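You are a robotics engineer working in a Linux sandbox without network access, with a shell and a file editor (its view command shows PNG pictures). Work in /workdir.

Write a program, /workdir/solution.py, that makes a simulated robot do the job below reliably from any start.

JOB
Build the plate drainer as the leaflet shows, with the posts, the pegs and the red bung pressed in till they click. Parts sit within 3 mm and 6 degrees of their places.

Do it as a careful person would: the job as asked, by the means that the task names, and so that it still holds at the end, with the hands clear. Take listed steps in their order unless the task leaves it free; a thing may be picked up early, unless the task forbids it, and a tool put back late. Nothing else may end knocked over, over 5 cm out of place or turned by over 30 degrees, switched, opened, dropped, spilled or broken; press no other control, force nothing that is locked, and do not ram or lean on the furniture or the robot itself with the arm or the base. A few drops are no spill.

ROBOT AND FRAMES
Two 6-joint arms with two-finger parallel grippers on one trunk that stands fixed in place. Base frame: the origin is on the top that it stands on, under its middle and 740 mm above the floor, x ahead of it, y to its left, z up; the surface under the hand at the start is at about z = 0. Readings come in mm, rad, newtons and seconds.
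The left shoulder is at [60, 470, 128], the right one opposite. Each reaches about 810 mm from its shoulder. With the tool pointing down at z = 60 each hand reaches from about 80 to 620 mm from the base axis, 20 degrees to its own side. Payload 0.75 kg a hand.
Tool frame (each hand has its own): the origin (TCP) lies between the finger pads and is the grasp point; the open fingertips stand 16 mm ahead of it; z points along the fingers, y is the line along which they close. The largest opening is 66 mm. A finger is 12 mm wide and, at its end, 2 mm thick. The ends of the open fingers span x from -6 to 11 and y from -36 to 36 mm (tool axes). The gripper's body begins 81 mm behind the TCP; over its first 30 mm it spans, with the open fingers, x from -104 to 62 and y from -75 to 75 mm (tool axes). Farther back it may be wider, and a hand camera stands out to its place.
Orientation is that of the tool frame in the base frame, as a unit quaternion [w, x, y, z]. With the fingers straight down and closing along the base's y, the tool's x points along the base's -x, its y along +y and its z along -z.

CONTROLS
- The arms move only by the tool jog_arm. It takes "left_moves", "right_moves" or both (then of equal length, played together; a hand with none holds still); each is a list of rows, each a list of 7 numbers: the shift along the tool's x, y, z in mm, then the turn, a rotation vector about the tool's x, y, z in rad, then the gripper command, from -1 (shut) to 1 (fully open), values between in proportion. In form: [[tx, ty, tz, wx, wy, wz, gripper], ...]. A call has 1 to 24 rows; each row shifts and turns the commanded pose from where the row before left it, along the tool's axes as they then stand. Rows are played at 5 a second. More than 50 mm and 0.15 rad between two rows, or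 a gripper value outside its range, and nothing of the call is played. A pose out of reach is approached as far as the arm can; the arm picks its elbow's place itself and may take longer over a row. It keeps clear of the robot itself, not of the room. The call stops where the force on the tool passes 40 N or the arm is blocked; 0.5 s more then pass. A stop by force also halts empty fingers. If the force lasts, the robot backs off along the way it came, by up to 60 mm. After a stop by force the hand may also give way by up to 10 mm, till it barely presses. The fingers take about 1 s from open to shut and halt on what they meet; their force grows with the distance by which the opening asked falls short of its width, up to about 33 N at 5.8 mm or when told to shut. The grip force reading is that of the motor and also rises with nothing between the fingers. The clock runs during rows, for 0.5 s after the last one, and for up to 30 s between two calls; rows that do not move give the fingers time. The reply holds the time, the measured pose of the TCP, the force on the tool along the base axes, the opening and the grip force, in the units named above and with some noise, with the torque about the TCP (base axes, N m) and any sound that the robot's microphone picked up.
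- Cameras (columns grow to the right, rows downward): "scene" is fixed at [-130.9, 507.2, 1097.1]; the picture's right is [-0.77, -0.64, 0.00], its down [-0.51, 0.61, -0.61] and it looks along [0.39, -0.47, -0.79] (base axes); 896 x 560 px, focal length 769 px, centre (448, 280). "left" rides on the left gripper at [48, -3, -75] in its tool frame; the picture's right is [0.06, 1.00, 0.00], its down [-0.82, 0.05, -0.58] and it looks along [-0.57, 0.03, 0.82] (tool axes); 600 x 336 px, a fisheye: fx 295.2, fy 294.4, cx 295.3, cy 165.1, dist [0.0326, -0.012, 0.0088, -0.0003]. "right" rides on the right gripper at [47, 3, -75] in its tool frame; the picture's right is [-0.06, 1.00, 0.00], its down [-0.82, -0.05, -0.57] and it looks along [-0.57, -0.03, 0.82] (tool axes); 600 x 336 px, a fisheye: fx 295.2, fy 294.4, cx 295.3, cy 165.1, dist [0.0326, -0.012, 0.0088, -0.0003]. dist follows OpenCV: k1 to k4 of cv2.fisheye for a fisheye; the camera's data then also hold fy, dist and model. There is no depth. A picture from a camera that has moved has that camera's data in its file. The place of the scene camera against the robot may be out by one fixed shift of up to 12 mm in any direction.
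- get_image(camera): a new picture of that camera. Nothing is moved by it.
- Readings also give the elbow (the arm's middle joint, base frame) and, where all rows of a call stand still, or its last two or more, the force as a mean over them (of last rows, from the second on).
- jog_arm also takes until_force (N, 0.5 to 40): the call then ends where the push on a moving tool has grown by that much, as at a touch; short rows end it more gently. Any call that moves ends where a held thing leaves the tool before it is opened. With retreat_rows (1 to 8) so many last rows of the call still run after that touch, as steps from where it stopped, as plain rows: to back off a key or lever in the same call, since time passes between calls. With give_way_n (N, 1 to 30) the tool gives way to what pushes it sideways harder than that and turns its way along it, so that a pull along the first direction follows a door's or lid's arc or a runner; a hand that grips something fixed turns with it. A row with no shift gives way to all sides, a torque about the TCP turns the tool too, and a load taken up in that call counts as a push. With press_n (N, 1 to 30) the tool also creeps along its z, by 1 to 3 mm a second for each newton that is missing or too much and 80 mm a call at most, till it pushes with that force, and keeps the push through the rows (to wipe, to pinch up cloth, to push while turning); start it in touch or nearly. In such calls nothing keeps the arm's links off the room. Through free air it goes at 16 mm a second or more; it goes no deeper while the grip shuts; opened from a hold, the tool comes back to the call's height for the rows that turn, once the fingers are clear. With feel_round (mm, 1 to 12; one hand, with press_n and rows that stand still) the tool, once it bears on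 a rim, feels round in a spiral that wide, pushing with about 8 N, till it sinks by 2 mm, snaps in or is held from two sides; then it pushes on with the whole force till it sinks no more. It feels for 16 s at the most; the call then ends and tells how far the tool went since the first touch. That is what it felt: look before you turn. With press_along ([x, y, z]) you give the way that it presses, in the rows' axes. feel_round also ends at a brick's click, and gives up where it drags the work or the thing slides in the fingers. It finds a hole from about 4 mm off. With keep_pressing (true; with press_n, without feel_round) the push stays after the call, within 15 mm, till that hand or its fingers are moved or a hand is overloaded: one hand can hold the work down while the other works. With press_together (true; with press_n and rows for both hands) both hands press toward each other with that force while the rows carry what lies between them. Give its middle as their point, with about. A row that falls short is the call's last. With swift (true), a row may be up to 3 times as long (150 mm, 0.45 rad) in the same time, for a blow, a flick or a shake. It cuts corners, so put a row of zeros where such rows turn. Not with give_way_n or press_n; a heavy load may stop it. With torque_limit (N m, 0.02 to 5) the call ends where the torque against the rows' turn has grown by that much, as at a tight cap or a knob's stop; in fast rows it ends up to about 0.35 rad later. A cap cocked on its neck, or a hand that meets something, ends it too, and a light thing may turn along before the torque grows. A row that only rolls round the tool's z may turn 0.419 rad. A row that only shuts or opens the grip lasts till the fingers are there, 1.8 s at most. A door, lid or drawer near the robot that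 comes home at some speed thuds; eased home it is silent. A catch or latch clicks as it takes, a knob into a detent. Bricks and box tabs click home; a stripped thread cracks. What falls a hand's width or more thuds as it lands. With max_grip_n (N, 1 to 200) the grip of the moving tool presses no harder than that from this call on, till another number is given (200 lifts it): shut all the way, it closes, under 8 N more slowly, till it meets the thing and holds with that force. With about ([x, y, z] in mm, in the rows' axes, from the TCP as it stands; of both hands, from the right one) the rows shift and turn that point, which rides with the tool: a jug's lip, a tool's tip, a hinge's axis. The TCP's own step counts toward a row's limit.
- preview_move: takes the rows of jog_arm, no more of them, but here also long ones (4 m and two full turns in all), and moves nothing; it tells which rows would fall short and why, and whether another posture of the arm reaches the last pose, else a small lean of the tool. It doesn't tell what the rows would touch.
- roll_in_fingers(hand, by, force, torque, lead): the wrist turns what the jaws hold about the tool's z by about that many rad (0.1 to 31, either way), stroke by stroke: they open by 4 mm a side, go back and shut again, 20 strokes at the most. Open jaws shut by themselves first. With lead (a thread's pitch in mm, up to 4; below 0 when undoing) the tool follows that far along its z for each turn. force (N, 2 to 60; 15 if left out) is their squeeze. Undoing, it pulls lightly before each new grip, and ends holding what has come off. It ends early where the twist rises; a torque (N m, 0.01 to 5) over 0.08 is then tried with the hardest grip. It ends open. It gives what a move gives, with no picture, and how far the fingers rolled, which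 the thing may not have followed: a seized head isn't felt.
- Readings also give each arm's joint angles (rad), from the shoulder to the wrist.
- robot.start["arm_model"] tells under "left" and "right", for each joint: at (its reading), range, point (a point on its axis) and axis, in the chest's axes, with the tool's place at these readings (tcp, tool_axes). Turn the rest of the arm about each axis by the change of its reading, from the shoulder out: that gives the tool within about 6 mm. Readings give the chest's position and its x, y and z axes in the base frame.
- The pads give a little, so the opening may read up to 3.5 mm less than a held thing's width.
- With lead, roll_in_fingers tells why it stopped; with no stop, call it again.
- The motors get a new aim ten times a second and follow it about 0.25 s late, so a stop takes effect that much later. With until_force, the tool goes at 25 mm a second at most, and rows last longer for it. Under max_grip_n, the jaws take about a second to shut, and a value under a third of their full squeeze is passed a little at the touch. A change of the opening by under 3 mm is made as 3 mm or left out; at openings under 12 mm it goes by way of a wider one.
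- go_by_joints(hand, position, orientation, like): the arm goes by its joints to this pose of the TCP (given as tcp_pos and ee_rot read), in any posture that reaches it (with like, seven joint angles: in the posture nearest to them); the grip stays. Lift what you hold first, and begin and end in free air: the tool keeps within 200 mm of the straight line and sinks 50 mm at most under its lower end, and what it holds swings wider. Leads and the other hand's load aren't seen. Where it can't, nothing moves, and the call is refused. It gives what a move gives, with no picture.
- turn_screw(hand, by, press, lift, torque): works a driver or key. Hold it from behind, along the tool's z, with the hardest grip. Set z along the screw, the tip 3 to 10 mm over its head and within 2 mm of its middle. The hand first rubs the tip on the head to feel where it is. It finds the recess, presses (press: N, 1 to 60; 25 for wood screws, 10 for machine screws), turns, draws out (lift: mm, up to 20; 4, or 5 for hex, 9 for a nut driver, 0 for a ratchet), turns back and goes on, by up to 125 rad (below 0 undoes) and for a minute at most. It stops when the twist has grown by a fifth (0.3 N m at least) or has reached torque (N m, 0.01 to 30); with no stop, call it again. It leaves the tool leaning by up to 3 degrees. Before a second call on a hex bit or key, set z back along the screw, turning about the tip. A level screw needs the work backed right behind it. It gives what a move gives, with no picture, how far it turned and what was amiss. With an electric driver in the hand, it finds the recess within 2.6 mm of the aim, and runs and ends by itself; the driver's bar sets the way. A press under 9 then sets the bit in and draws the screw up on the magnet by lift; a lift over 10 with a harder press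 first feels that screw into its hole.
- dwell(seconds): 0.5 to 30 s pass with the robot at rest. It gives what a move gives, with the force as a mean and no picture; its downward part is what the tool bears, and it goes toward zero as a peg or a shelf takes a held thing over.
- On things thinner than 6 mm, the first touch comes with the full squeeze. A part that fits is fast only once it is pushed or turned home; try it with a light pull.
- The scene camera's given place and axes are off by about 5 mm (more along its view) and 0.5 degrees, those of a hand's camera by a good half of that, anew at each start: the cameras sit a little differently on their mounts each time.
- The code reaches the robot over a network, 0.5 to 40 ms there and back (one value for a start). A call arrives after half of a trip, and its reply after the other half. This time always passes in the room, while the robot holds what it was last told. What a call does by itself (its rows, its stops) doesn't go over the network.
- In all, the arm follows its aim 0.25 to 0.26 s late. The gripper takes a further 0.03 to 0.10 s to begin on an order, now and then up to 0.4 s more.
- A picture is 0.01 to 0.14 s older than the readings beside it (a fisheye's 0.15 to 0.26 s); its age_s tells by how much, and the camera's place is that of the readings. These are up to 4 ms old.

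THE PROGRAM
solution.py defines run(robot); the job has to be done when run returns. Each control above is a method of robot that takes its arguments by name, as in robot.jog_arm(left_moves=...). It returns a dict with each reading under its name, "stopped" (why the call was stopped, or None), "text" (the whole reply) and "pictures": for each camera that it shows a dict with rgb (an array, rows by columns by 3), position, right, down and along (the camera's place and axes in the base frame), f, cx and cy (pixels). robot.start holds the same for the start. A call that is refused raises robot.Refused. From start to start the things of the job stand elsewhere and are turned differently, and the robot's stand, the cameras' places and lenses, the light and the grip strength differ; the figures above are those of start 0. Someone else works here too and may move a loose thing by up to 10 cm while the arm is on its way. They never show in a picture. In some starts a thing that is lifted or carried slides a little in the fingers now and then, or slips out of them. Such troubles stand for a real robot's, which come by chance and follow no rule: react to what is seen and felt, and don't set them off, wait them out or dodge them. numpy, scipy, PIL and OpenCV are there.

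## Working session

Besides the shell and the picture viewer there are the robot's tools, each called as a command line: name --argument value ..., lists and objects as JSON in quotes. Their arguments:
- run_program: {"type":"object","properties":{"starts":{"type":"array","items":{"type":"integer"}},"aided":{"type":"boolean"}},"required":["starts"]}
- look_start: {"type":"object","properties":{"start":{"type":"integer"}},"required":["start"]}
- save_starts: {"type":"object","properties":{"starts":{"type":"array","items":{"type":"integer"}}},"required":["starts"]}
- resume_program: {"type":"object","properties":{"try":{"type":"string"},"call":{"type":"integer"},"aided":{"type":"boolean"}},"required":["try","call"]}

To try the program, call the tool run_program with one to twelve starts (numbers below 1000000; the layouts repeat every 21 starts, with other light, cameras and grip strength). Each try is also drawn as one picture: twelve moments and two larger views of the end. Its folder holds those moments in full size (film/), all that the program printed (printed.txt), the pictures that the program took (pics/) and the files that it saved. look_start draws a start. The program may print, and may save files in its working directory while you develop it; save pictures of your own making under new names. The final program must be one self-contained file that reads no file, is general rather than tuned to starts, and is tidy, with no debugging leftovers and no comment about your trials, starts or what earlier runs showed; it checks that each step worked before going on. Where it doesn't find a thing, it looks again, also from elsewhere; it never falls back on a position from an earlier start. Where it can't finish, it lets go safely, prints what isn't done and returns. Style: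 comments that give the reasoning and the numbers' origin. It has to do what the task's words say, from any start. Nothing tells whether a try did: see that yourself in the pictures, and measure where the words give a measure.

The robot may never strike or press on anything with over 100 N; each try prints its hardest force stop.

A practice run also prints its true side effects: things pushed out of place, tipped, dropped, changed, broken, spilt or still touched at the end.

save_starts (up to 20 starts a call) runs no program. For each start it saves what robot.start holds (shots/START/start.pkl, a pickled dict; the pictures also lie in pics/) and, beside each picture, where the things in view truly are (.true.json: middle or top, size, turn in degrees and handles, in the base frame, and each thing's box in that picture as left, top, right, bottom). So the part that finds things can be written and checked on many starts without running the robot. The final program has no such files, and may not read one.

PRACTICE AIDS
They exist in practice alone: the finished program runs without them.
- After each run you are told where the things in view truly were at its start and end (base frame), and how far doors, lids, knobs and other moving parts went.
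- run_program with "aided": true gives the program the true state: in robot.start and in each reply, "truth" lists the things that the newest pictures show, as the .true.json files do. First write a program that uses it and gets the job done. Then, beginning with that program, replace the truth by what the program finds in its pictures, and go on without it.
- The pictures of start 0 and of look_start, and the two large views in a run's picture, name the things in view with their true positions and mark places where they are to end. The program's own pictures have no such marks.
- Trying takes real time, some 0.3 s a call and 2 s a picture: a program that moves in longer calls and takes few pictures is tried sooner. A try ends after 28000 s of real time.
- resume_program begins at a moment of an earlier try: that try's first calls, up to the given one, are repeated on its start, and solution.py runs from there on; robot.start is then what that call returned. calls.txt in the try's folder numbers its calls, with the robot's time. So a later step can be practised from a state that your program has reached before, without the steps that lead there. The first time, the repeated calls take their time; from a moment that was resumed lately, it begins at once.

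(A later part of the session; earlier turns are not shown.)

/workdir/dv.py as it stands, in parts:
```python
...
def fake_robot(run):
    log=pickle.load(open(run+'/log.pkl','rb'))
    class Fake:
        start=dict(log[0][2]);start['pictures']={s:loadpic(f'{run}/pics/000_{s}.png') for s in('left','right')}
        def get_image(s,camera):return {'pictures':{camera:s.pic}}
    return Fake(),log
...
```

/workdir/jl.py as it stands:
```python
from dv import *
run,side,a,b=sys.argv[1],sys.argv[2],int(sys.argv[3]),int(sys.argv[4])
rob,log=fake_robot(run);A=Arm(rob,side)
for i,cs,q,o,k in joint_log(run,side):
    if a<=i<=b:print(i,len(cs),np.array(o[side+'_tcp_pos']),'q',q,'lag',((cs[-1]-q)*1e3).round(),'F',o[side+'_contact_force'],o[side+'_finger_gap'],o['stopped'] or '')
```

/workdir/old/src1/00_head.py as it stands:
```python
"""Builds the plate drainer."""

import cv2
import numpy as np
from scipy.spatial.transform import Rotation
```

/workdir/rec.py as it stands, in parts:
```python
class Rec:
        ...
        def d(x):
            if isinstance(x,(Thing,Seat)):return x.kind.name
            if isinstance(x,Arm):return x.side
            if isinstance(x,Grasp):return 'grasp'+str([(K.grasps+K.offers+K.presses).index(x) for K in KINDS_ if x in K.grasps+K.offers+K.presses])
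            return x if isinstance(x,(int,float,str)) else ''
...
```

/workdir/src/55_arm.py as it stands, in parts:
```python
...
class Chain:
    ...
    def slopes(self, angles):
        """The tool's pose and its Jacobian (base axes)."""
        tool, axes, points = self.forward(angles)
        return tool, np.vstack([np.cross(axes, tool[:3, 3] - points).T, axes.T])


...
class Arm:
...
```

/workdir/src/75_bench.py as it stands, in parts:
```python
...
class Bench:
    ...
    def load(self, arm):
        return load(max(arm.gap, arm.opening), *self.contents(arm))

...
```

View /workdir/v/a.png

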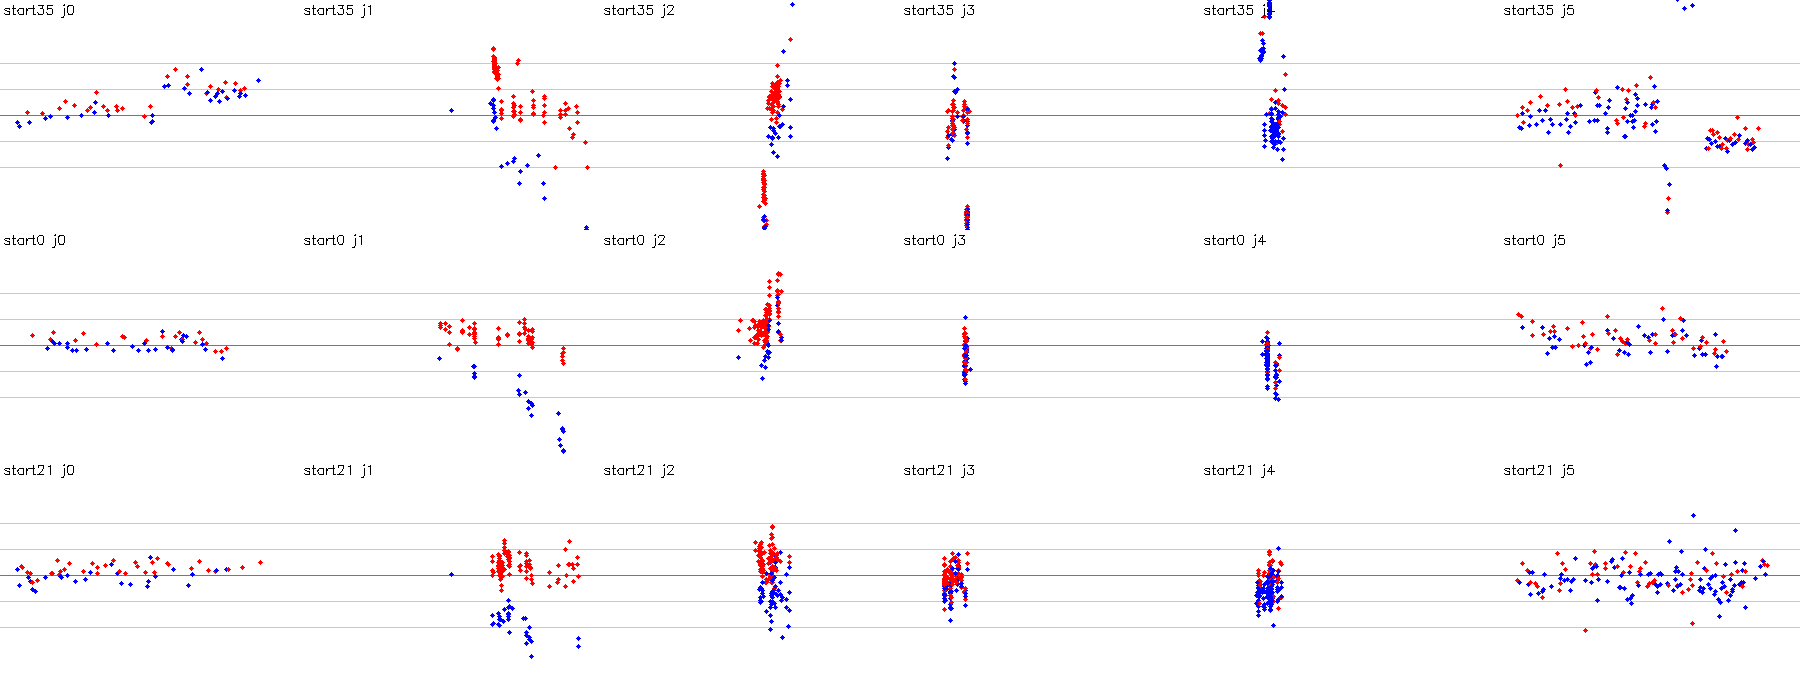

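```bash
cd /workdir && python3 - <<'E'
import pickle,numpy as np
L=pickle.load(open('runs/011_start35/log.pkl','rb'))
from collections import Counter
import re
C=Counter()
for r in ('35','0','14','21','22','43'):
  L=pickle.load(open(f'runs/011_start{r}/log.pkl','rb'))
  for i,(n,k,o) in enumerate(L):
    if n!='jog_arm':continue
    for l in o['text'].split('\n'):
        key=re.sub(r'[-\d.]+','#',l)[:150]
        if C[key]==0 and i>1:print(r,i,l[:300])
        C[key]+=1
E
python3 jl.py runs/011_start35 right 205 256 | cut -c1-130 | awk 'NR%1==0' | head -40
```

```text
35 2 right joints allow a turn about the tool's z of: [2.094, -3.84]
35 24 left_mean force: [5.51, -2.19, 3.71]
35 24 right_mean force: [1.63, 1.2, 0.46]
35 222 right hand out of reach, approached as far as the arm can: row 1 (row 1: the arm can't take that pose from this posture; short by 0.0 mm and 0.052 rad)
0 48 heard: snap
205 7 [320.2 163.  149. ] q [1.05 0.79 0.84 0.63 0.85 0.84] lag [  1. -39.   5.   1.  -2.   1.] F [0.0, 1.3, -5.8] 3.5 
206 15 [ 404.9 -195.4  157.1] q [ 0.34  0.11  1.93  1.02  1.   -0.06] lag [  2.  -1.   2. -10.  -5.  11.] F [1.8, -1.1, 3.4] 3.5 
210 2 [ 411.1 -197.3  154.9] q [0.36 0.1  1.92 0.96 0.94 0.  ] lag [  3. -20. -11. -17.   0.  15.] F [1.6, -0.2, -5.6] 3.5 
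212 2 [ 409.5 -197.8  147.5] q [ 0.36  0.11  1.94  0.98  0.94 -0.03] lag [-3.  2.  2. -6.  0.  3.] F [0.2, 1.1, 2.8] 3.5 
213 2 [ 410.4 -198.7  144.6] q [ 0.35  0.12  1.94  0.98  0.94 -0.04] lag [-2. -1.  7.  1. -7. -4.] F [-0.1, 0.3, 2.3] 3.5 
214 2 [ 410.6 -198.1  144.2] q [ 0.35  0.12  1.95  1.01  0.93 -0.06] lag [ -0.  -2.   7.  -9. -12.   4.] F [2.6, 0.6, 2.7] 3.5 
215 2 [ 411.8 -199.1  142.2] q [ 0.35  0.12  1.95  1.    0.92 -0.05] lag [  3.  -0.   8. -12. -10.   5.] F [0.5, -0.2, 3.2] 3.5 
216 2 [ 410.8 -198.4  140.9] q [ 0.35  0.12  1.95  1.    0.92 -0.07] lag [  2.   2.   4. -12.  -6.  11.] F [0.6, -0.6, 3.0] 3.5 
217 2 [ 410.7 -198.6  139. ] q [ 0.35  0.12  1.95  0.99  0.92 -0.05] lag [ 1.  1. -8. -8. -1.  3.] F [-3.1, -1.6, -1.0] 3.5 
218 2 [ 410.6 -198.3  139.2] q [ 0.35  0.12  1.95  1.    0.92 -0.06] lag [-3.  0.  7.  2. -1. -6.] F [-0.4, 1.3, 0.5] 3.5 
219 2 [ 410.5 -197.9  137.3] q [ 0.35  0.13  1.96  1.01  0.91 -0.08] lag [-4.  2.  6. -5. -8. -3.] F [1.5, 0.0, 2.8] 3.5 
220 2 [ 410.9 -198.8  134.4] q [ 0.35  0.13  1.96  1.01  0.91 -0.09] lag [ -4.   5.   2. -11.  -3.   5.] F [0.5, 0.1, 3.1] 3.5 
221 3 [ 418.6 -195.2  130.4] q [ 0.35  0.15  1.97  1.08  0.87 -0.12] lag [ -1.  19.  24. -33.  -6. -33.] F [5.3, 1.5, 16.4] 3.7 
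222 2 [ 418.6 -195.1  130.7] q [ 0.35  0.15  1.97  1.08  0.87 -0.12] lag [ -1.  19.  24. -35.  -6. -31.] F [-2.5, -1.0, 0.4] 16.6 
223 5 [ 407.6 -246.4  155.6] q [ 0.22  0.03  2.04  1.04  0.99 -0.15] lag [ 11.   2. -55. -77.  31.  52.] F [2.8, 0.9, -4.1] 16.6 
227 2 [ 407.7 -246.2  157.1] q [ 0.22  0.03  2.04  1.04  0.99 -0.15] lag [ 11.   4. -54. -78.  29.  52.] F [3.7, 1.3, -2.7] 16.6 
228 12 [334.1 152.4 160.3] q [1.04 0.73 0.91 0.6  0.79 0.84] lag [13.  7. 14. -8. 15. -6.] F [-8.1, -13.4, -1.8] 16.6 
230 2 [328.  148.5 142.1] q [1.03 0.73 0.97 0.66 0.78 0.79] lag [ 11. -26.  29.   3.  22. -20.] F [9.8, 15.4, -0.4] 16.6 
232 4 [320.1 183.9 124.8] q [1.07 0.88 0.76 0.62 0.8  0.87] lag [ 12.  -5.  36.   8.  21. -26.] F [-7.8, -15.2, -1.2] 16.6 
233 3 [321.6 187.8 110.8] q [1.07 0.92 0.73 0.62 0.8  0.86] lag [ 16. -11.  43.   4.  16. -20.] F [-8.5, -14.7, -1.2] 16.6 
234 2 [318.9 193.6 110.4] q [1.08 0.95 0.68 0.6  0.82 0.9 ] lag [ 15. -20.  67.  17.   0. -37.] F [-8.8, -16.9, -1.3] 16.6 
235 2 [315.6 189.4  97.7] q [1.08 0.94 0.73 0.62 0.81 0.87] lag [ 10. -44.  59.  17.  10. -37.] F [11.4, 19.2, -1.3] 16.6 
236 2 [319.4 191.6 109.4] q [1.08 0.94 0.7  0.61 0.81 0.88] lag [ 11. -43.  53.  14.   5. -32.] F [2.8, 5.2, -3.8] 16.6 
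237 2 [320.4 191.8 111.2] q [1.08 0.94 0.7  0.6  0.81 0.88] lag [ 12. -43.  59.  20.   3. -27.] F [-1.4, -2.5, -0.7] 3.5 
238 5 [318.8 190.  164.4] q [1.08 0.93 0.54 0.54 0.95 0.97] lag [ 13.  -8.  42.   9.  13. -22.] F [-9.4, -16.5, -2.1] 3.5 
239 17 [ 390.1 -219.3  145.5] q [ 0.28  0.08  2.04  1.09  1.03 -0.18] lag [ 13.  12. -43. -79.  24.  64.] F [1.6, -0.7, 3.7] 3.5 
243 3 [ 408.6 -226.3  148.4] q [ 0.28  0.08  1.99  1.    0.98 -0.1 ] lag [ 19.  14. -62. -83.  24.  63.] F [-3.8, -1.7, -1.2] 3.5 
245 2 [ 411.  -223.8  149.2] q [ 0.28  0.08  1.98  1.01  0.97 -0.11] lag [ 17.  18. -58. -76.  24.  54.] F [-6.8, -2.2, -0.3] 3.5 
246 2 [ 412.8 -223.2  146.4] q [ 0.28  0.09  1.98  1.02  0.97 -0.13] lag [ 13.  17. -43. -79.  26.  52.] F [1.4, -0.5, 3.6] 3.5 
247 2 [ 411.2 -223.7  142.1] q [ 0.28  0.09  1.99  1.02  0.96 -0.13] lag [ 11.  17. -41. -80.  27.  48.] F [1.8, -1.0, 3.1] 3.5 
248 2 [ 410.  -224.2  139.6] q [ 0.28  0.1   2.    1.02  0.96 -0.14] lag [ 10.  17. -42. -77.  28.  45.] F [0.4, 0.0, 3.3] 3.5 
249 2 [ 409.6 -223.7  139.2] q [ 0.28  0.1   2.    1.03  0.96 -0.15] lag [  8.  18. -46. -84.  27.  56.] F [0.5, 0.1, 3.4] 3.5 
250 2 [ 410.3 -225.   136.7] q [ 0.28  0.1   2.    1.02  0.96 -0.14] lag [  9.  16. -52. -88.  27.  62.] F [-4.3, -2.2, 1.1] 3.5 
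251 2 [ 410.1 -225.4  137.6] q [ 0.28  0.1   2.    1.02  0.96 -0.14] lag [  9.  -5. -53. -76.  24.  50.] F [2.4, 1.4, -4.3] 3.5 
252 2 [ 412.3 -224.5  134.8] q [ 0.28  0.11  2.    1.03  0.95 -0.16] lag [  9.  14. -43. -80.  29.  56.] F [-0.6, -0.3, 1.5] 3.5 
253 2 [ 411.6 -224.   134.4] q [ 0.28  0.11  2.01  1.04  0.95 -0.17] lag [  9.  16. -43. -90.  29.  64.] F [0.0, 0.7, 3.9] 3.5 
254 2 [ 411.7 -223.6  134.3] q [ 0.28  0.11  2.01  1.05  0.95 -0.18] lag [   8.   22.  -40. -105.   27.   66.] F [1.9, 0.0, 10.6] 
255 3 [ 407.  -228.5  149.1] q [ 0.28  0.07  1.98  0.97  0.99 -0.07] lag [ 10.  -1. -62. -83.  38.  59.] F [0.9, 0.8, -6.0] 3.5 
```

```bash
cd /workdir && cat > an10.py <<'E'
from dv import *
D=pickle.load(open('fr.pkl','rb'))
rob,log=fake_robot('runs/011_start21');A=Arm(rob,'right')
R=[r for r in D['runs/011_start21'] if 70<r['i']<125]
for r in R:
    if r['n']>3:print('--');continue
    T,J=A.chain.slopes(r['q']);dq=r['q']-r['q0'];dc=r['c']-r['c0']
    print(r['i'],'dc',(dc*1e3).round().astype(int),'dq',(dq*1e3).round().astype(int),'lag',((r['c']-r['q'])*1e3).round().astype(int),'cart',(J@(r['c']-r['q'])*(1,1,1,1e3,1e3,1e3)).round(1))
E
python3 an10.py | head -36
```

```text
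--
72 dc [  6  22 -16   3 -22   0] dq [  6  21  -1   0 -22  -2] lag [  1  -3  11   9 -19  -4] cart [-0.5  2.4 -0.7 14.7 -0.3 -1.5]
73 dc [  2   8  15   5 -12   4] dq [  0   1  23  10 -31   0] lag [ 2  4  2  5 -1  0] cart [-1.8  0.7 -2.7 -1.7  6.8  1.3]
74 dc [  1   7 -33  -7  23   1] dq [  3   7 -27  -5  23   2] lag [ 1  3 -4  2 -1 -1] cart [-0.   1.2 -0.4  2.8  0.3  1.1]
75 dc [0 0 0 0 0 0] dq [ 1  5 -9 -6  7  0] lag [-1 -2  5  8 -8 -1] cart [-0.5  1.2 -0.   8.4  3.7 -2.5]
--
--
81 dc [  5  24  14 -23 -26  16] dq [  3   3   5 -15 -22   7] lag [ 5  8  2 -6 -4  8] cart [-0.8  1.2 -4.7 -9.8  3.9 -2.4]
83 dc [  3   1  18  -4 -15   2] dq [  8   4  11  -9 -10  16] lag [ 0  5  9 -1 -8 -6] cart [-0.  -0.4 -5.1 -4.2  1.6  3.2]
84 dc [ -8 -24  14  10 -14 -23] dq [ -8   0  24  11 -21 -28] lag [  0 -18  -1  -2  -2  -1] cart [  0.6  -0.4   8.9  11.1 -18.4   0.7]
85 dc [  6   0 -16  -8   5  15] dq [  4  -1 -10  -9   2  17] lag [  1 -18  -7  -1   1  -3] cart [  0.6   0.9  10.4  14.  -20.4   5. ]
86 dc [ -4  24  18   7  -9 -14] dq [ -2   1  11   6  -4 -17] lag [-1  6 -1  0 -4  0] cart [ 1.2  0.2 -2.4 -1.4  0.8 -2.2]
87 dc [ 4  2  0 -5 -4 13] dq [ 0  4  0 -1 -4  9] lag [ 3  3 -1 -4 -4  5] cart [ 0.2  1.  -1.6 -3.2 -2.1 -1.9]
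88 dc [  1 -24   1   0  -3  -7] dq [0 0 0 0 0 0] lag [  4 -21   1  -4  -7  -2] cart [ -0.2   1.2   9.4  13.4 -24.1   4.6]
89 dc [ 1 -1  3  0 -5 -2] dq [ 0  0  0  0 -1  0] lag [  5 -21   4  -4 -10  -5] cart [ -0.5   1.3   8.7  13.8 -25.3   6.3]
90 dc [  1  24   9   3 -11  -4] dq [  3   0   7   0 -14  -7] lag [ 2  4  5  0 -7 -2] cart [-0.5  0.6 -3.2 -1.6  0.9  1.6]
91 dc [ -6 -34 -60  -7  71  25] dq [ -1  -4 -53  -3  63  21] lag [ -3 -26  -1  -4   1   2] cart [  0.7  -1.9  12.6  13.3 -22.4  -3.9]
94 dc [ -4   0  24  11 -17 -14] dq [ -7  -1   4   7  -3 -11] lag [  0 -26  18   0 -13  -2] cart [ -1.6  -1.7   6.5  11.6 -16.9  -3. ]
96 dc [  6  26  22   0 -21  -1] dq [  1   0  25   0 -21   0] lag [  5   0  16   0 -13  -3] cart [-2.4  0.8 -4.6 -2.1  0.9  2.9]
97 dc [ 2  3  5  1 -9 -3] dq [ 2  2  7  0 -9 -2] lag [  5   1  14   0 -13  -4] cart [-2.   1.  -4.6 -1.1  0.1  4. ]
98 dc [ 0  3  3  1 -6 -3] dq [ 0  5  2  0 -7 -1] lag [  4  -1  15   2 -12  -6] cart [-2.5  0.7 -3.9 -0.   0.6  5.7]
99 dc [ -3 -27   5   2  -3  -3] dq [ -1 -11  20   1 -14  -4] lag [  1 -17   0   2  -1  -6] cart [ -0.7   0.8   8.2  13.8 -15.    6.1]
100 dc [  0  33 -24   1  16   0] dq [  0   8 -13   6   9  -4] lag [  1   7 -11  -2   5  -2] cart [ 1.2  1.3 -0.2 -1.7 -1.5  5.8]
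101 dc [  0   2  13  -8 -11   4] dq [ 2  8 -4 -9  2  0] lag [-1  1  5 -1 -8  2] cart [ 0.8 -0.2 -2.2 -0.8 -2.  -4.7]
102 dc [  0 -29   7   7  -8   2] dq [ 0  0  0  7 -7  1] lag [ -1 -27  12  -1 -10   2] cart [ -0.5  -1.3   9.1  13.3 -19.7  -5.9]
103 dc [-2 -3 13 -5 -9 -7] dq [ -1  -7  16  -4 -15  -3] lag [ -2 -23   9  -2  -4  -2] cart [ -0.3  -2.2   8.1   9.3 -16.2  -1.6]
104 dc [-2 28  3  6 -1  0] dq [ 0  0  4  6 -5  0] lag [-4  4  7 -3  1 -2] cart [-0.  -2.8 -4.4 -9.3  7.4 -1.1]
105 dc [-1  7  4 -6 -3 -2] dq [ -2   7   3   0  -1 -11] lag [-3  4  8 -8 -1  7] cart [  0.3  -3.2  -5.1 -14.2   5.9  -7.4]
106 dc [  0  14  36   8 -48 -14] dq [  0  20  30   1 -42 -12] lag [-2 -1 15 -2 -8  5] cart [-0.7 -2.6 -3.9 -6.3  4.4 -9.1]
107 dc [0 0 0 0 0 0] dq [-1  0  3  0 -2  2] lag [-1 -1 11 -2 -6  3] cart [-0.6 -1.9 -3.  -4.9  3.  -6.4]
--
112 dc [0 0 0 0 0 0] dq [-1 -3 -5  1  2  0] lag [ -2 -17  -2  -1  -2  -1] cart [  0.8  -1.    8.2  11.4 -17.3  -1.8]
--
--
116 dc [  4  15 -24  -6  -8   2] dq [  0  22 -32  -8   5   0] lag [  3  -5   8   2 -13   4] cart [-1.7  2.   0.5  9.2 -1.6 -0.5]
117 dc [  0   3  27   8 -20   1] dq [  2   1  30   2 -28   2] lag [ 1 -2  5  8 -5  3] cart [-1.9  1.2 -0.   6.9  6.7 -2.3]
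```

```bash
cd /workdir && ls && wc -l src/* && cat build.sh && cat src/00_head.py src/10_geometry.py src/20_shape.py
```

```text
__pycache__
an1.py
an10.py
an2.py
an3.py
an4.py
an5.py
an6.py
an7.py
an8.py
an9.py
b0.pkl
b1.pkl
b2.pkl
build.sh
dv.py
e1.py
e2.py
e3.py
fake.py
fr.pkl
geo.py
jl.py
k0.pkl
kin0.py
lay.py
lib0.py
mdl.py
mont.py
old
ov.py
pics
pm.py
prep.py
rec.py
runs
shots
solution.py
src
start0
t1.py
t2.py
t3.py
t4.py
t5.py
t6.py
t7.py
t8.py
t9.py
v
views.pkl
x0.py
x1.py
xt.py
   11 src/00_head.py
   95 src/10_geometry.py
  182 src/20_shape.py
  192 src/30_photo.py
   40 src/35_hand.py
  240 src/40_parts.py
  301 src/55_arm.py
   98 src/60_chart.py
  133 src/70_space.py
   89 src/75_bench.py
  224 src/80_handling.py
 1605 total
#!/bin/bash
# usage: build.sh [experiment file]; without it the final program is built
cd /workdir
if [ -n "$1" ]; then cat src/*.py rec.py "$@" > solution.py; else cat src/*.py > solution.py; fi
python3 -m py_compile solution.py
"""Builds the plate drainer."""

import copy
import heapq
from functools import cache, cached_property
from itertools import islice, product

import cv2
import numpy as np
from scipy.spatial.transform import Rotation

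# ---------------------------------------------------------------------------------------------
# Geometry. Lengths are in mm, angles in rad; a pose is a 4 x 4 matrix.
# ---------------------------------------------------------------------------------------------

X, Y, Z = np.eye(3)
DEG = np.pi / 180


def unit(v):
    v = np.asarray(v, float)
    return v / np.maximum(np.linalg.norm(v, axis=-1, keepdims=True), 1e-12)


def dots(a, b):
    return np.einsum("...i,...i->...", a, b)


def rotation(vector):
    return cv2.Rodrigues(np.array(vector, float))[0]


def rotation_vector(matrix):
    return Rotation.from_matrix(matrix).as_rotvec()


def pose(position=(0, 0, 0), axes=np.eye(3)):
    result = np.eye(4)
    result[:3, :3], result[:3, 3] = axes, position
    return result


def shift(x=0.0, y=0.0, z=0.0):
    return pose((x, y, z))


def spin(axis, angle):
    return pose(axes=rotation(np.asarray(axis) * angle))


def nudge(six):
    """The pose given by a shift and a rotation vector."""
    return pose(six[:3], rotation(six[3:]))


def six_of(t):
    return np.r_[t[:3, 3], rotation_vector(t[:3, :3])]


def inverse(t):
    return pose(-t[:3, :3].T @ t[:3, 3], t[:3, :3].T)


def moved(t, points):
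    return np.asarray(points, float) @ t[:3, :3].T + t[:3, 3]


def moved_balls(t, balls):
    return np.c_[moved(t, balls[:, :3]), balls[:, 3]]


def carry(t):
    """The matrix that restates a small nudge made in frame t in the frame that t is given in."""
    result = np.zeros((6, 6))
    result[:3, :3] = result[3:, 3:] = t[:3, :3]
    result[:3, 3:] = np.cross(t[:3, 3], t[:3, :3].T).T
    return result


def heading(t):
    return np.arctan2(t[1, 0], t[0, 0])


def on_table(x, y, yaw, z=0.0):
    return shift(x, y, z) @ spin(Z, yaw)


def pointing(yaw=0.0, pitch=0.0, roll=0.0):
    """Tool axes, from degrees. At zero the fingers point down and the camera looks ahead (+x);
    pitch swings the fingers ahead, roll to the left, and yaw then turns it all to the left."""
    return rotation(Z * yaw * DEG) @ rotation(-Y * pitch * DEG) @ rotation(X * roll * DEG) @ np.diag([-1.0, 1, -1])


def tilt(t):
    return np.arccos(np.clip(t[2, 2], -1, 1))


def wrap(angle, period=2 * np.pi):
    return (angle + period / 2) % period - period / 2


def spread(mm, degrees):
    """A covariance of a pose from standard deviations (one number or three for each kind)."""
    return np.diag(np.r_[np.ones(3) * mm, np.ones(3) * degrees * DEG] ** 2)


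# ---------------------------------------------------------------------------------------------
# Shapes: the edges of a thing that a camera can follow, and the solids that hide other edges.
# ---------------------------------------------------------------------------------------------

# A cue weighs red, green and blue so that the thing comes out higher than what lies behind it.
ANY, BRIGHT, DARK, BLUISH, PALE, REDDISH, GREENISH, TEALISH, YELLOWISH = range(9)
CUES = unit([(0, 0, 0), (1, 1, 1), (-1, -1, -1), (-1, 0, 1), (-0.25, 0, 1), (2, -1.5, -0.5), (-1.4, 2, -0.6),
             (-2, 1, 1), (0.7, 1.3, -2)])


class Shape:
    """Sample points on the edges of a rigid thing, in its own frame.

    A sharp edge has a tangent and the normals of its two faces. The outline of a round bar is
    kept as a point on the axis with a signed radius, since it moves with the viewpoint.
    """

    def __init__(self):
        self.samples = np.zeros((0, 14))    # point, tangent, two normals, radius, cue
        self.bars = np.zeros((0, 7))        # solid cylinders: two ends, radius
        self.boxes = np.zeros((0, 6))       # solid boxes: lowest and highest corner

    def add(self, points, tangent, face_a, face_b, radius, cue):
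        rows = np.zeros((len(points), 14))
        rows[:, :3], rows[:, 3:6] = points, unit(tangent)
        rows[:, 6:9], rows[:, 9:12] = unit(face_a), unit(face_b)
        rows[:, 12], rows[:, 13] = radius, cue
        self.samples = np.vstack([self.samples, rows])

    @staticmethod
    def between(a, b, step):
        a, b = np.asarray(a, float), np.asarray(b, float)
        count = max(1, int(round(np.linalg.norm(b - a) / step)))
        return a + np.outer((np.arange(count) + 0.5) / count, b - a), b - a

    def line(self, a, b, face_a, face_b, cue, step=5.0):
        self.add(*self.between(a, b, step), face_a, face_b, 0, cue)

    def outline(self, a, b, radius, cue, step=4.0):
        for sign in (1, -1):
            self.add(*self.between(a, b, step), Z, Z, sign * radius, cue)

    def ring(self, centre, radius, face_a, face_b, cue, count=16, keep=None):
        """A level circle; the faces' normals are given as (outward, upward)."""
        angles = (np.arange(count) + 0.5) * 2 * np.pi / count
        out = np.c_[np.cos(angles), np.sin(angles), np.zeros(count)]
        if keep is not None:
            out = out[keep(out)]
        self.add(np.asarray(centre) + radius * out, np.cross(Z, out), face_a[0] * out + face_a[1] * Z,
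                 face_b[0] * out + face_b[1] * Z, 0, cue)

    def frame(self, half_x, half_y, z, face, sign, cue, centre=(0, 0), step=5.0):
        """A level rectangle between a face with normal `face` and walls that look out or in."""
        middle = np.r_[centre, z]
        for out, along, far, long in ((X, Y, half_x, half_y), (Y, X, half_y, half_x)):
            for side in (1, -1):
                at = middle + side * far * out
                self.line(at - (long - 1) * along, at + (long - 1) * along, face, sign * side * out, cue, step)

    def upright_edges(self, half_x, half_y, low, high, cue, centre=(0, 0)):
        for a in (1, -1):
            for b in (1, -1):
                foot = np.r_[centre, 0] + (a * half_x, b * half_y, 0)
                self.line(foot + low * Z, foot + high * Z, a * X, b * Y, cue)

    def box(self, half_x, half_y, low, high, cue, centre=(0, 0), step=5.0):
        self.frame(half_x, half_y, high, Z, 1, cue, centre, step)
        self.frame(half_x, half_y, low, -Z, 1, cue, centre, step)
        self.upright_edges(half_x, half_y, low + 1, high - 1, cue, centre)
        self.solid_box(np.r_[centre, low] - (half_x, half_y, 0), np.r_[centre, high] + (half_x, half_y, 0))

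    def drum(self, radius, low, high, cue, ends=(1, 1), step=4.0):
        """An upright cylinder; `ends` tells whether its lower and upper rims are free edges."""
        self.outline((low + 0.5) * Z, (high - 0.5) * Z, radius, cue, step)
        for z, way, free in ((low, -1, ends[0]), (high, 1, ends[1])):
            if free:
                self.ring(z * Z, radius, (0, way), (1, 0), cue, 20 if radius > 5 else 12)
        self.solid_bar(low * Z, high * Z, radius)

    def solid_bar(self, a, b, radius):
        self.bars = np.vstack([self.bars, np.r_[a, b, radius]])

    def solid_box(self, low, high):
        self.boxes = np.vstack([self.boxes, np.r_[low, high]])

    def solid_walls(self, half_x, half_y, thick, top, centre=(0, 0)):
        x, y = centre
        for side in (1, -1):
            xs = sorted((x + side * half_x, x + side * (half_x - thick)))
            ys = sorted((y + side * half_y, y + side * (half_y - thick)))
            self.solid_box((xs[0], y - half_y, 0), (xs[1], y + half_y, top))
            self.solid_box((x - half_x, ys[0], 0), (x + half_x, ys[1], top))

    def plus(self, other, place):
        """This shape with another one added, which may be turned by right angles only."""
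        samples, bars, result = other.samples.copy(), other.bars.copy(), Shape()
        samples[:, :3] = moved(place, samples[:, :3])
        for i in (3, 6, 9):
            samples[:, i:i + 3] = samples[:, i:i + 3] @ place[:3, :3].T
        bars[:, :3], bars[:, 3:6] = moved(place, bars[:, :3]), moved(place, bars[:, 3:6])
        corners = np.sort(moved(place, other.boxes.reshape(-1, 2, 3)), axis=1)
        result.samples, result.bars = np.vstack([self.samples, samples]), np.vstack([self.bars, bars])
        result.boxes = np.vstack([self.boxes, corners.reshape(-1, 6)])
        return result

    @cached_property
    def bounds(self):
        """The lowest and the highest corner of a box round the solids."""
        ends, radii = self.bars[:, :6].reshape(-1, 3), np.repeat(self.bars[:, 6:], 2, 0) * (1, 1, 0)
        corners = np.vstack([self.boxes.reshape(-1, 3), ends - radii, ends + radii])
        return np.array([corners.min(0), corners.max(0)])

    @cached_property
    def balls(self):
        """Balls (x, y, z, radius) along the edges, about 8 mm apart, to stand for a carried thing."""
        balls = np.c_[self.samples[:, :3], abs(self.samples[:, 12]) + 1e-3]
        balls = balls[np.argsort(-balls[:, 3])]
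        return balls[np.unique(np.round(balls[:, :3] / 8), axis=0, return_index=True)[1]]

    def gap(self, balls, enough):
        """The least distance from some balls to the solids; anything over `enough` is as good."""
        outside = np.maximum(np.maximum(self.bounds[0] - balls[:, :3], balls[:, :3] - self.bounds[1]), 0)
        balls = balls[np.sqrt(dots(outside, outside)) - balls[:, 3] < enough]
        if not len(balls):
            return enough
        centres = balls[:, None, :3]
        outside = np.maximum(np.maximum(self.boxes[:, :3] - centres, centres - self.boxes[:, 3:]), 0)
        axis, off = self.bars[:, 3:6] - self.bars[:, :3], centres - (self.bars[:, 3:6] + self.bars[:, :3]) / 2
        along = dots(off, unit(axis))
        beside = np.sqrt(np.maximum(dots(off, off) - along ** 2, 0)) - self.bars[:, 6]
        beyond = abs(along) - np.linalg.norm(axis, axis=1) / 2
        gaps = np.hstack([np.sqrt(dots(outside, outside)), np.hypot(np.maximum(beside, 0), np.maximum(beyond, 0))])
        return min(enough, (gaps - balls[:, 3:]).min())

    def facing(self, eye):
        """The edges turned to an eye: points, tangents, a way to the side the cue favours, cues
        and the samples' numbers."""
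        point, tangent, face_a, face_b = (self.samples[:, i:i + 3].copy() for i in (0, 3, 6, 9))
        radius, cue = self.samples[:, 12], self.samples[:, 13].astype(int)
        sight = unit(eye - point)
        to_a, to_b = dots(face_a, sight), dots(face_b, sight)
        side = -(face_a + face_b)
        keep = np.maximum(to_a, to_b) > 0.12
        # Where both faces show, the one that looks upward is the brighter: the light is overhead.
        crease = np.minimum(to_a, to_b) > 0.05
        rise = face_a[:, 2] - face_b[:, 2]
        side[crease] = (np.sign(rise + 1e-6)[:, None] * (face_a - face_b))[crease]
        round_ = radius != 0
        cue = np.where(crease & ~round_, np.where(abs(rise) > 0.4, BRIGHT, ANY), cue)
        across = np.cross(tangent, sight)
        out = unit(across) * np.sign(radius)[:, None]
        point += out * abs(radius)[:, None]
        side[round_] = -out[round_]
        keep = np.where(round_, True, keep) & (np.linalg.norm(across, axis=1) > 0.07)
        return point[keep], tangent[keep], side[keep], cue[keep], np.flatnonzero(keep)

    def hides(self, eye, points, grow, slack):
        """Which points lie more than `slack` behind one of the solids, grown by `grow`."""
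        length = np.linalg.norm(points - eye, axis=1)[:, None]
        ray = (points - eye) / length
        hidden = np.zeros(len(points), bool)
        with np.errstate(divide="ignore", invalid="ignore"):
            if len(self.boxes):
                a = (self.boxes[:, :3] - grow - eye) / ray[:, None]
                b = (self.boxes[:, 3:] + grow - eye) / ray[:, None]
                enter, leave = np.minimum(a, b).max(2), np.maximum(a, b).min(2)
                hidden |= ((enter < leave) & (leave > 0) & (enter < length - slack)).any(1)
            if len(self.bars):
                axis = self.bars[:, 3:6] - self.bars[:, :3]
                long = np.linalg.norm(axis, axis=1)
                axis, start = axis / long[:, None], eye - self.bars[:, :3]
                climb, height = ray @ axis.T, dots(start, axis)
                square, mixed = 1 - climb ** 2, ray @ start.T - climb * height
                rest = dots(start, start) - height ** 2 - (self.bars[:, 6] + grow) ** 2
                root = np.sqrt(mixed ** 2 - square * rest)
                a, b = (-grow - height) / climb, (long + grow - height) / climb
                enter = np.maximum((-mixed - root) / square, np.minimum(a, b))
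                leave = np.minimum((-mixed + root) / square, np.maximum(a, b))
                hidden |= ((enter < leave) & (leave > 0) & (enter < length - slack)).any(1)
        return hidden
```

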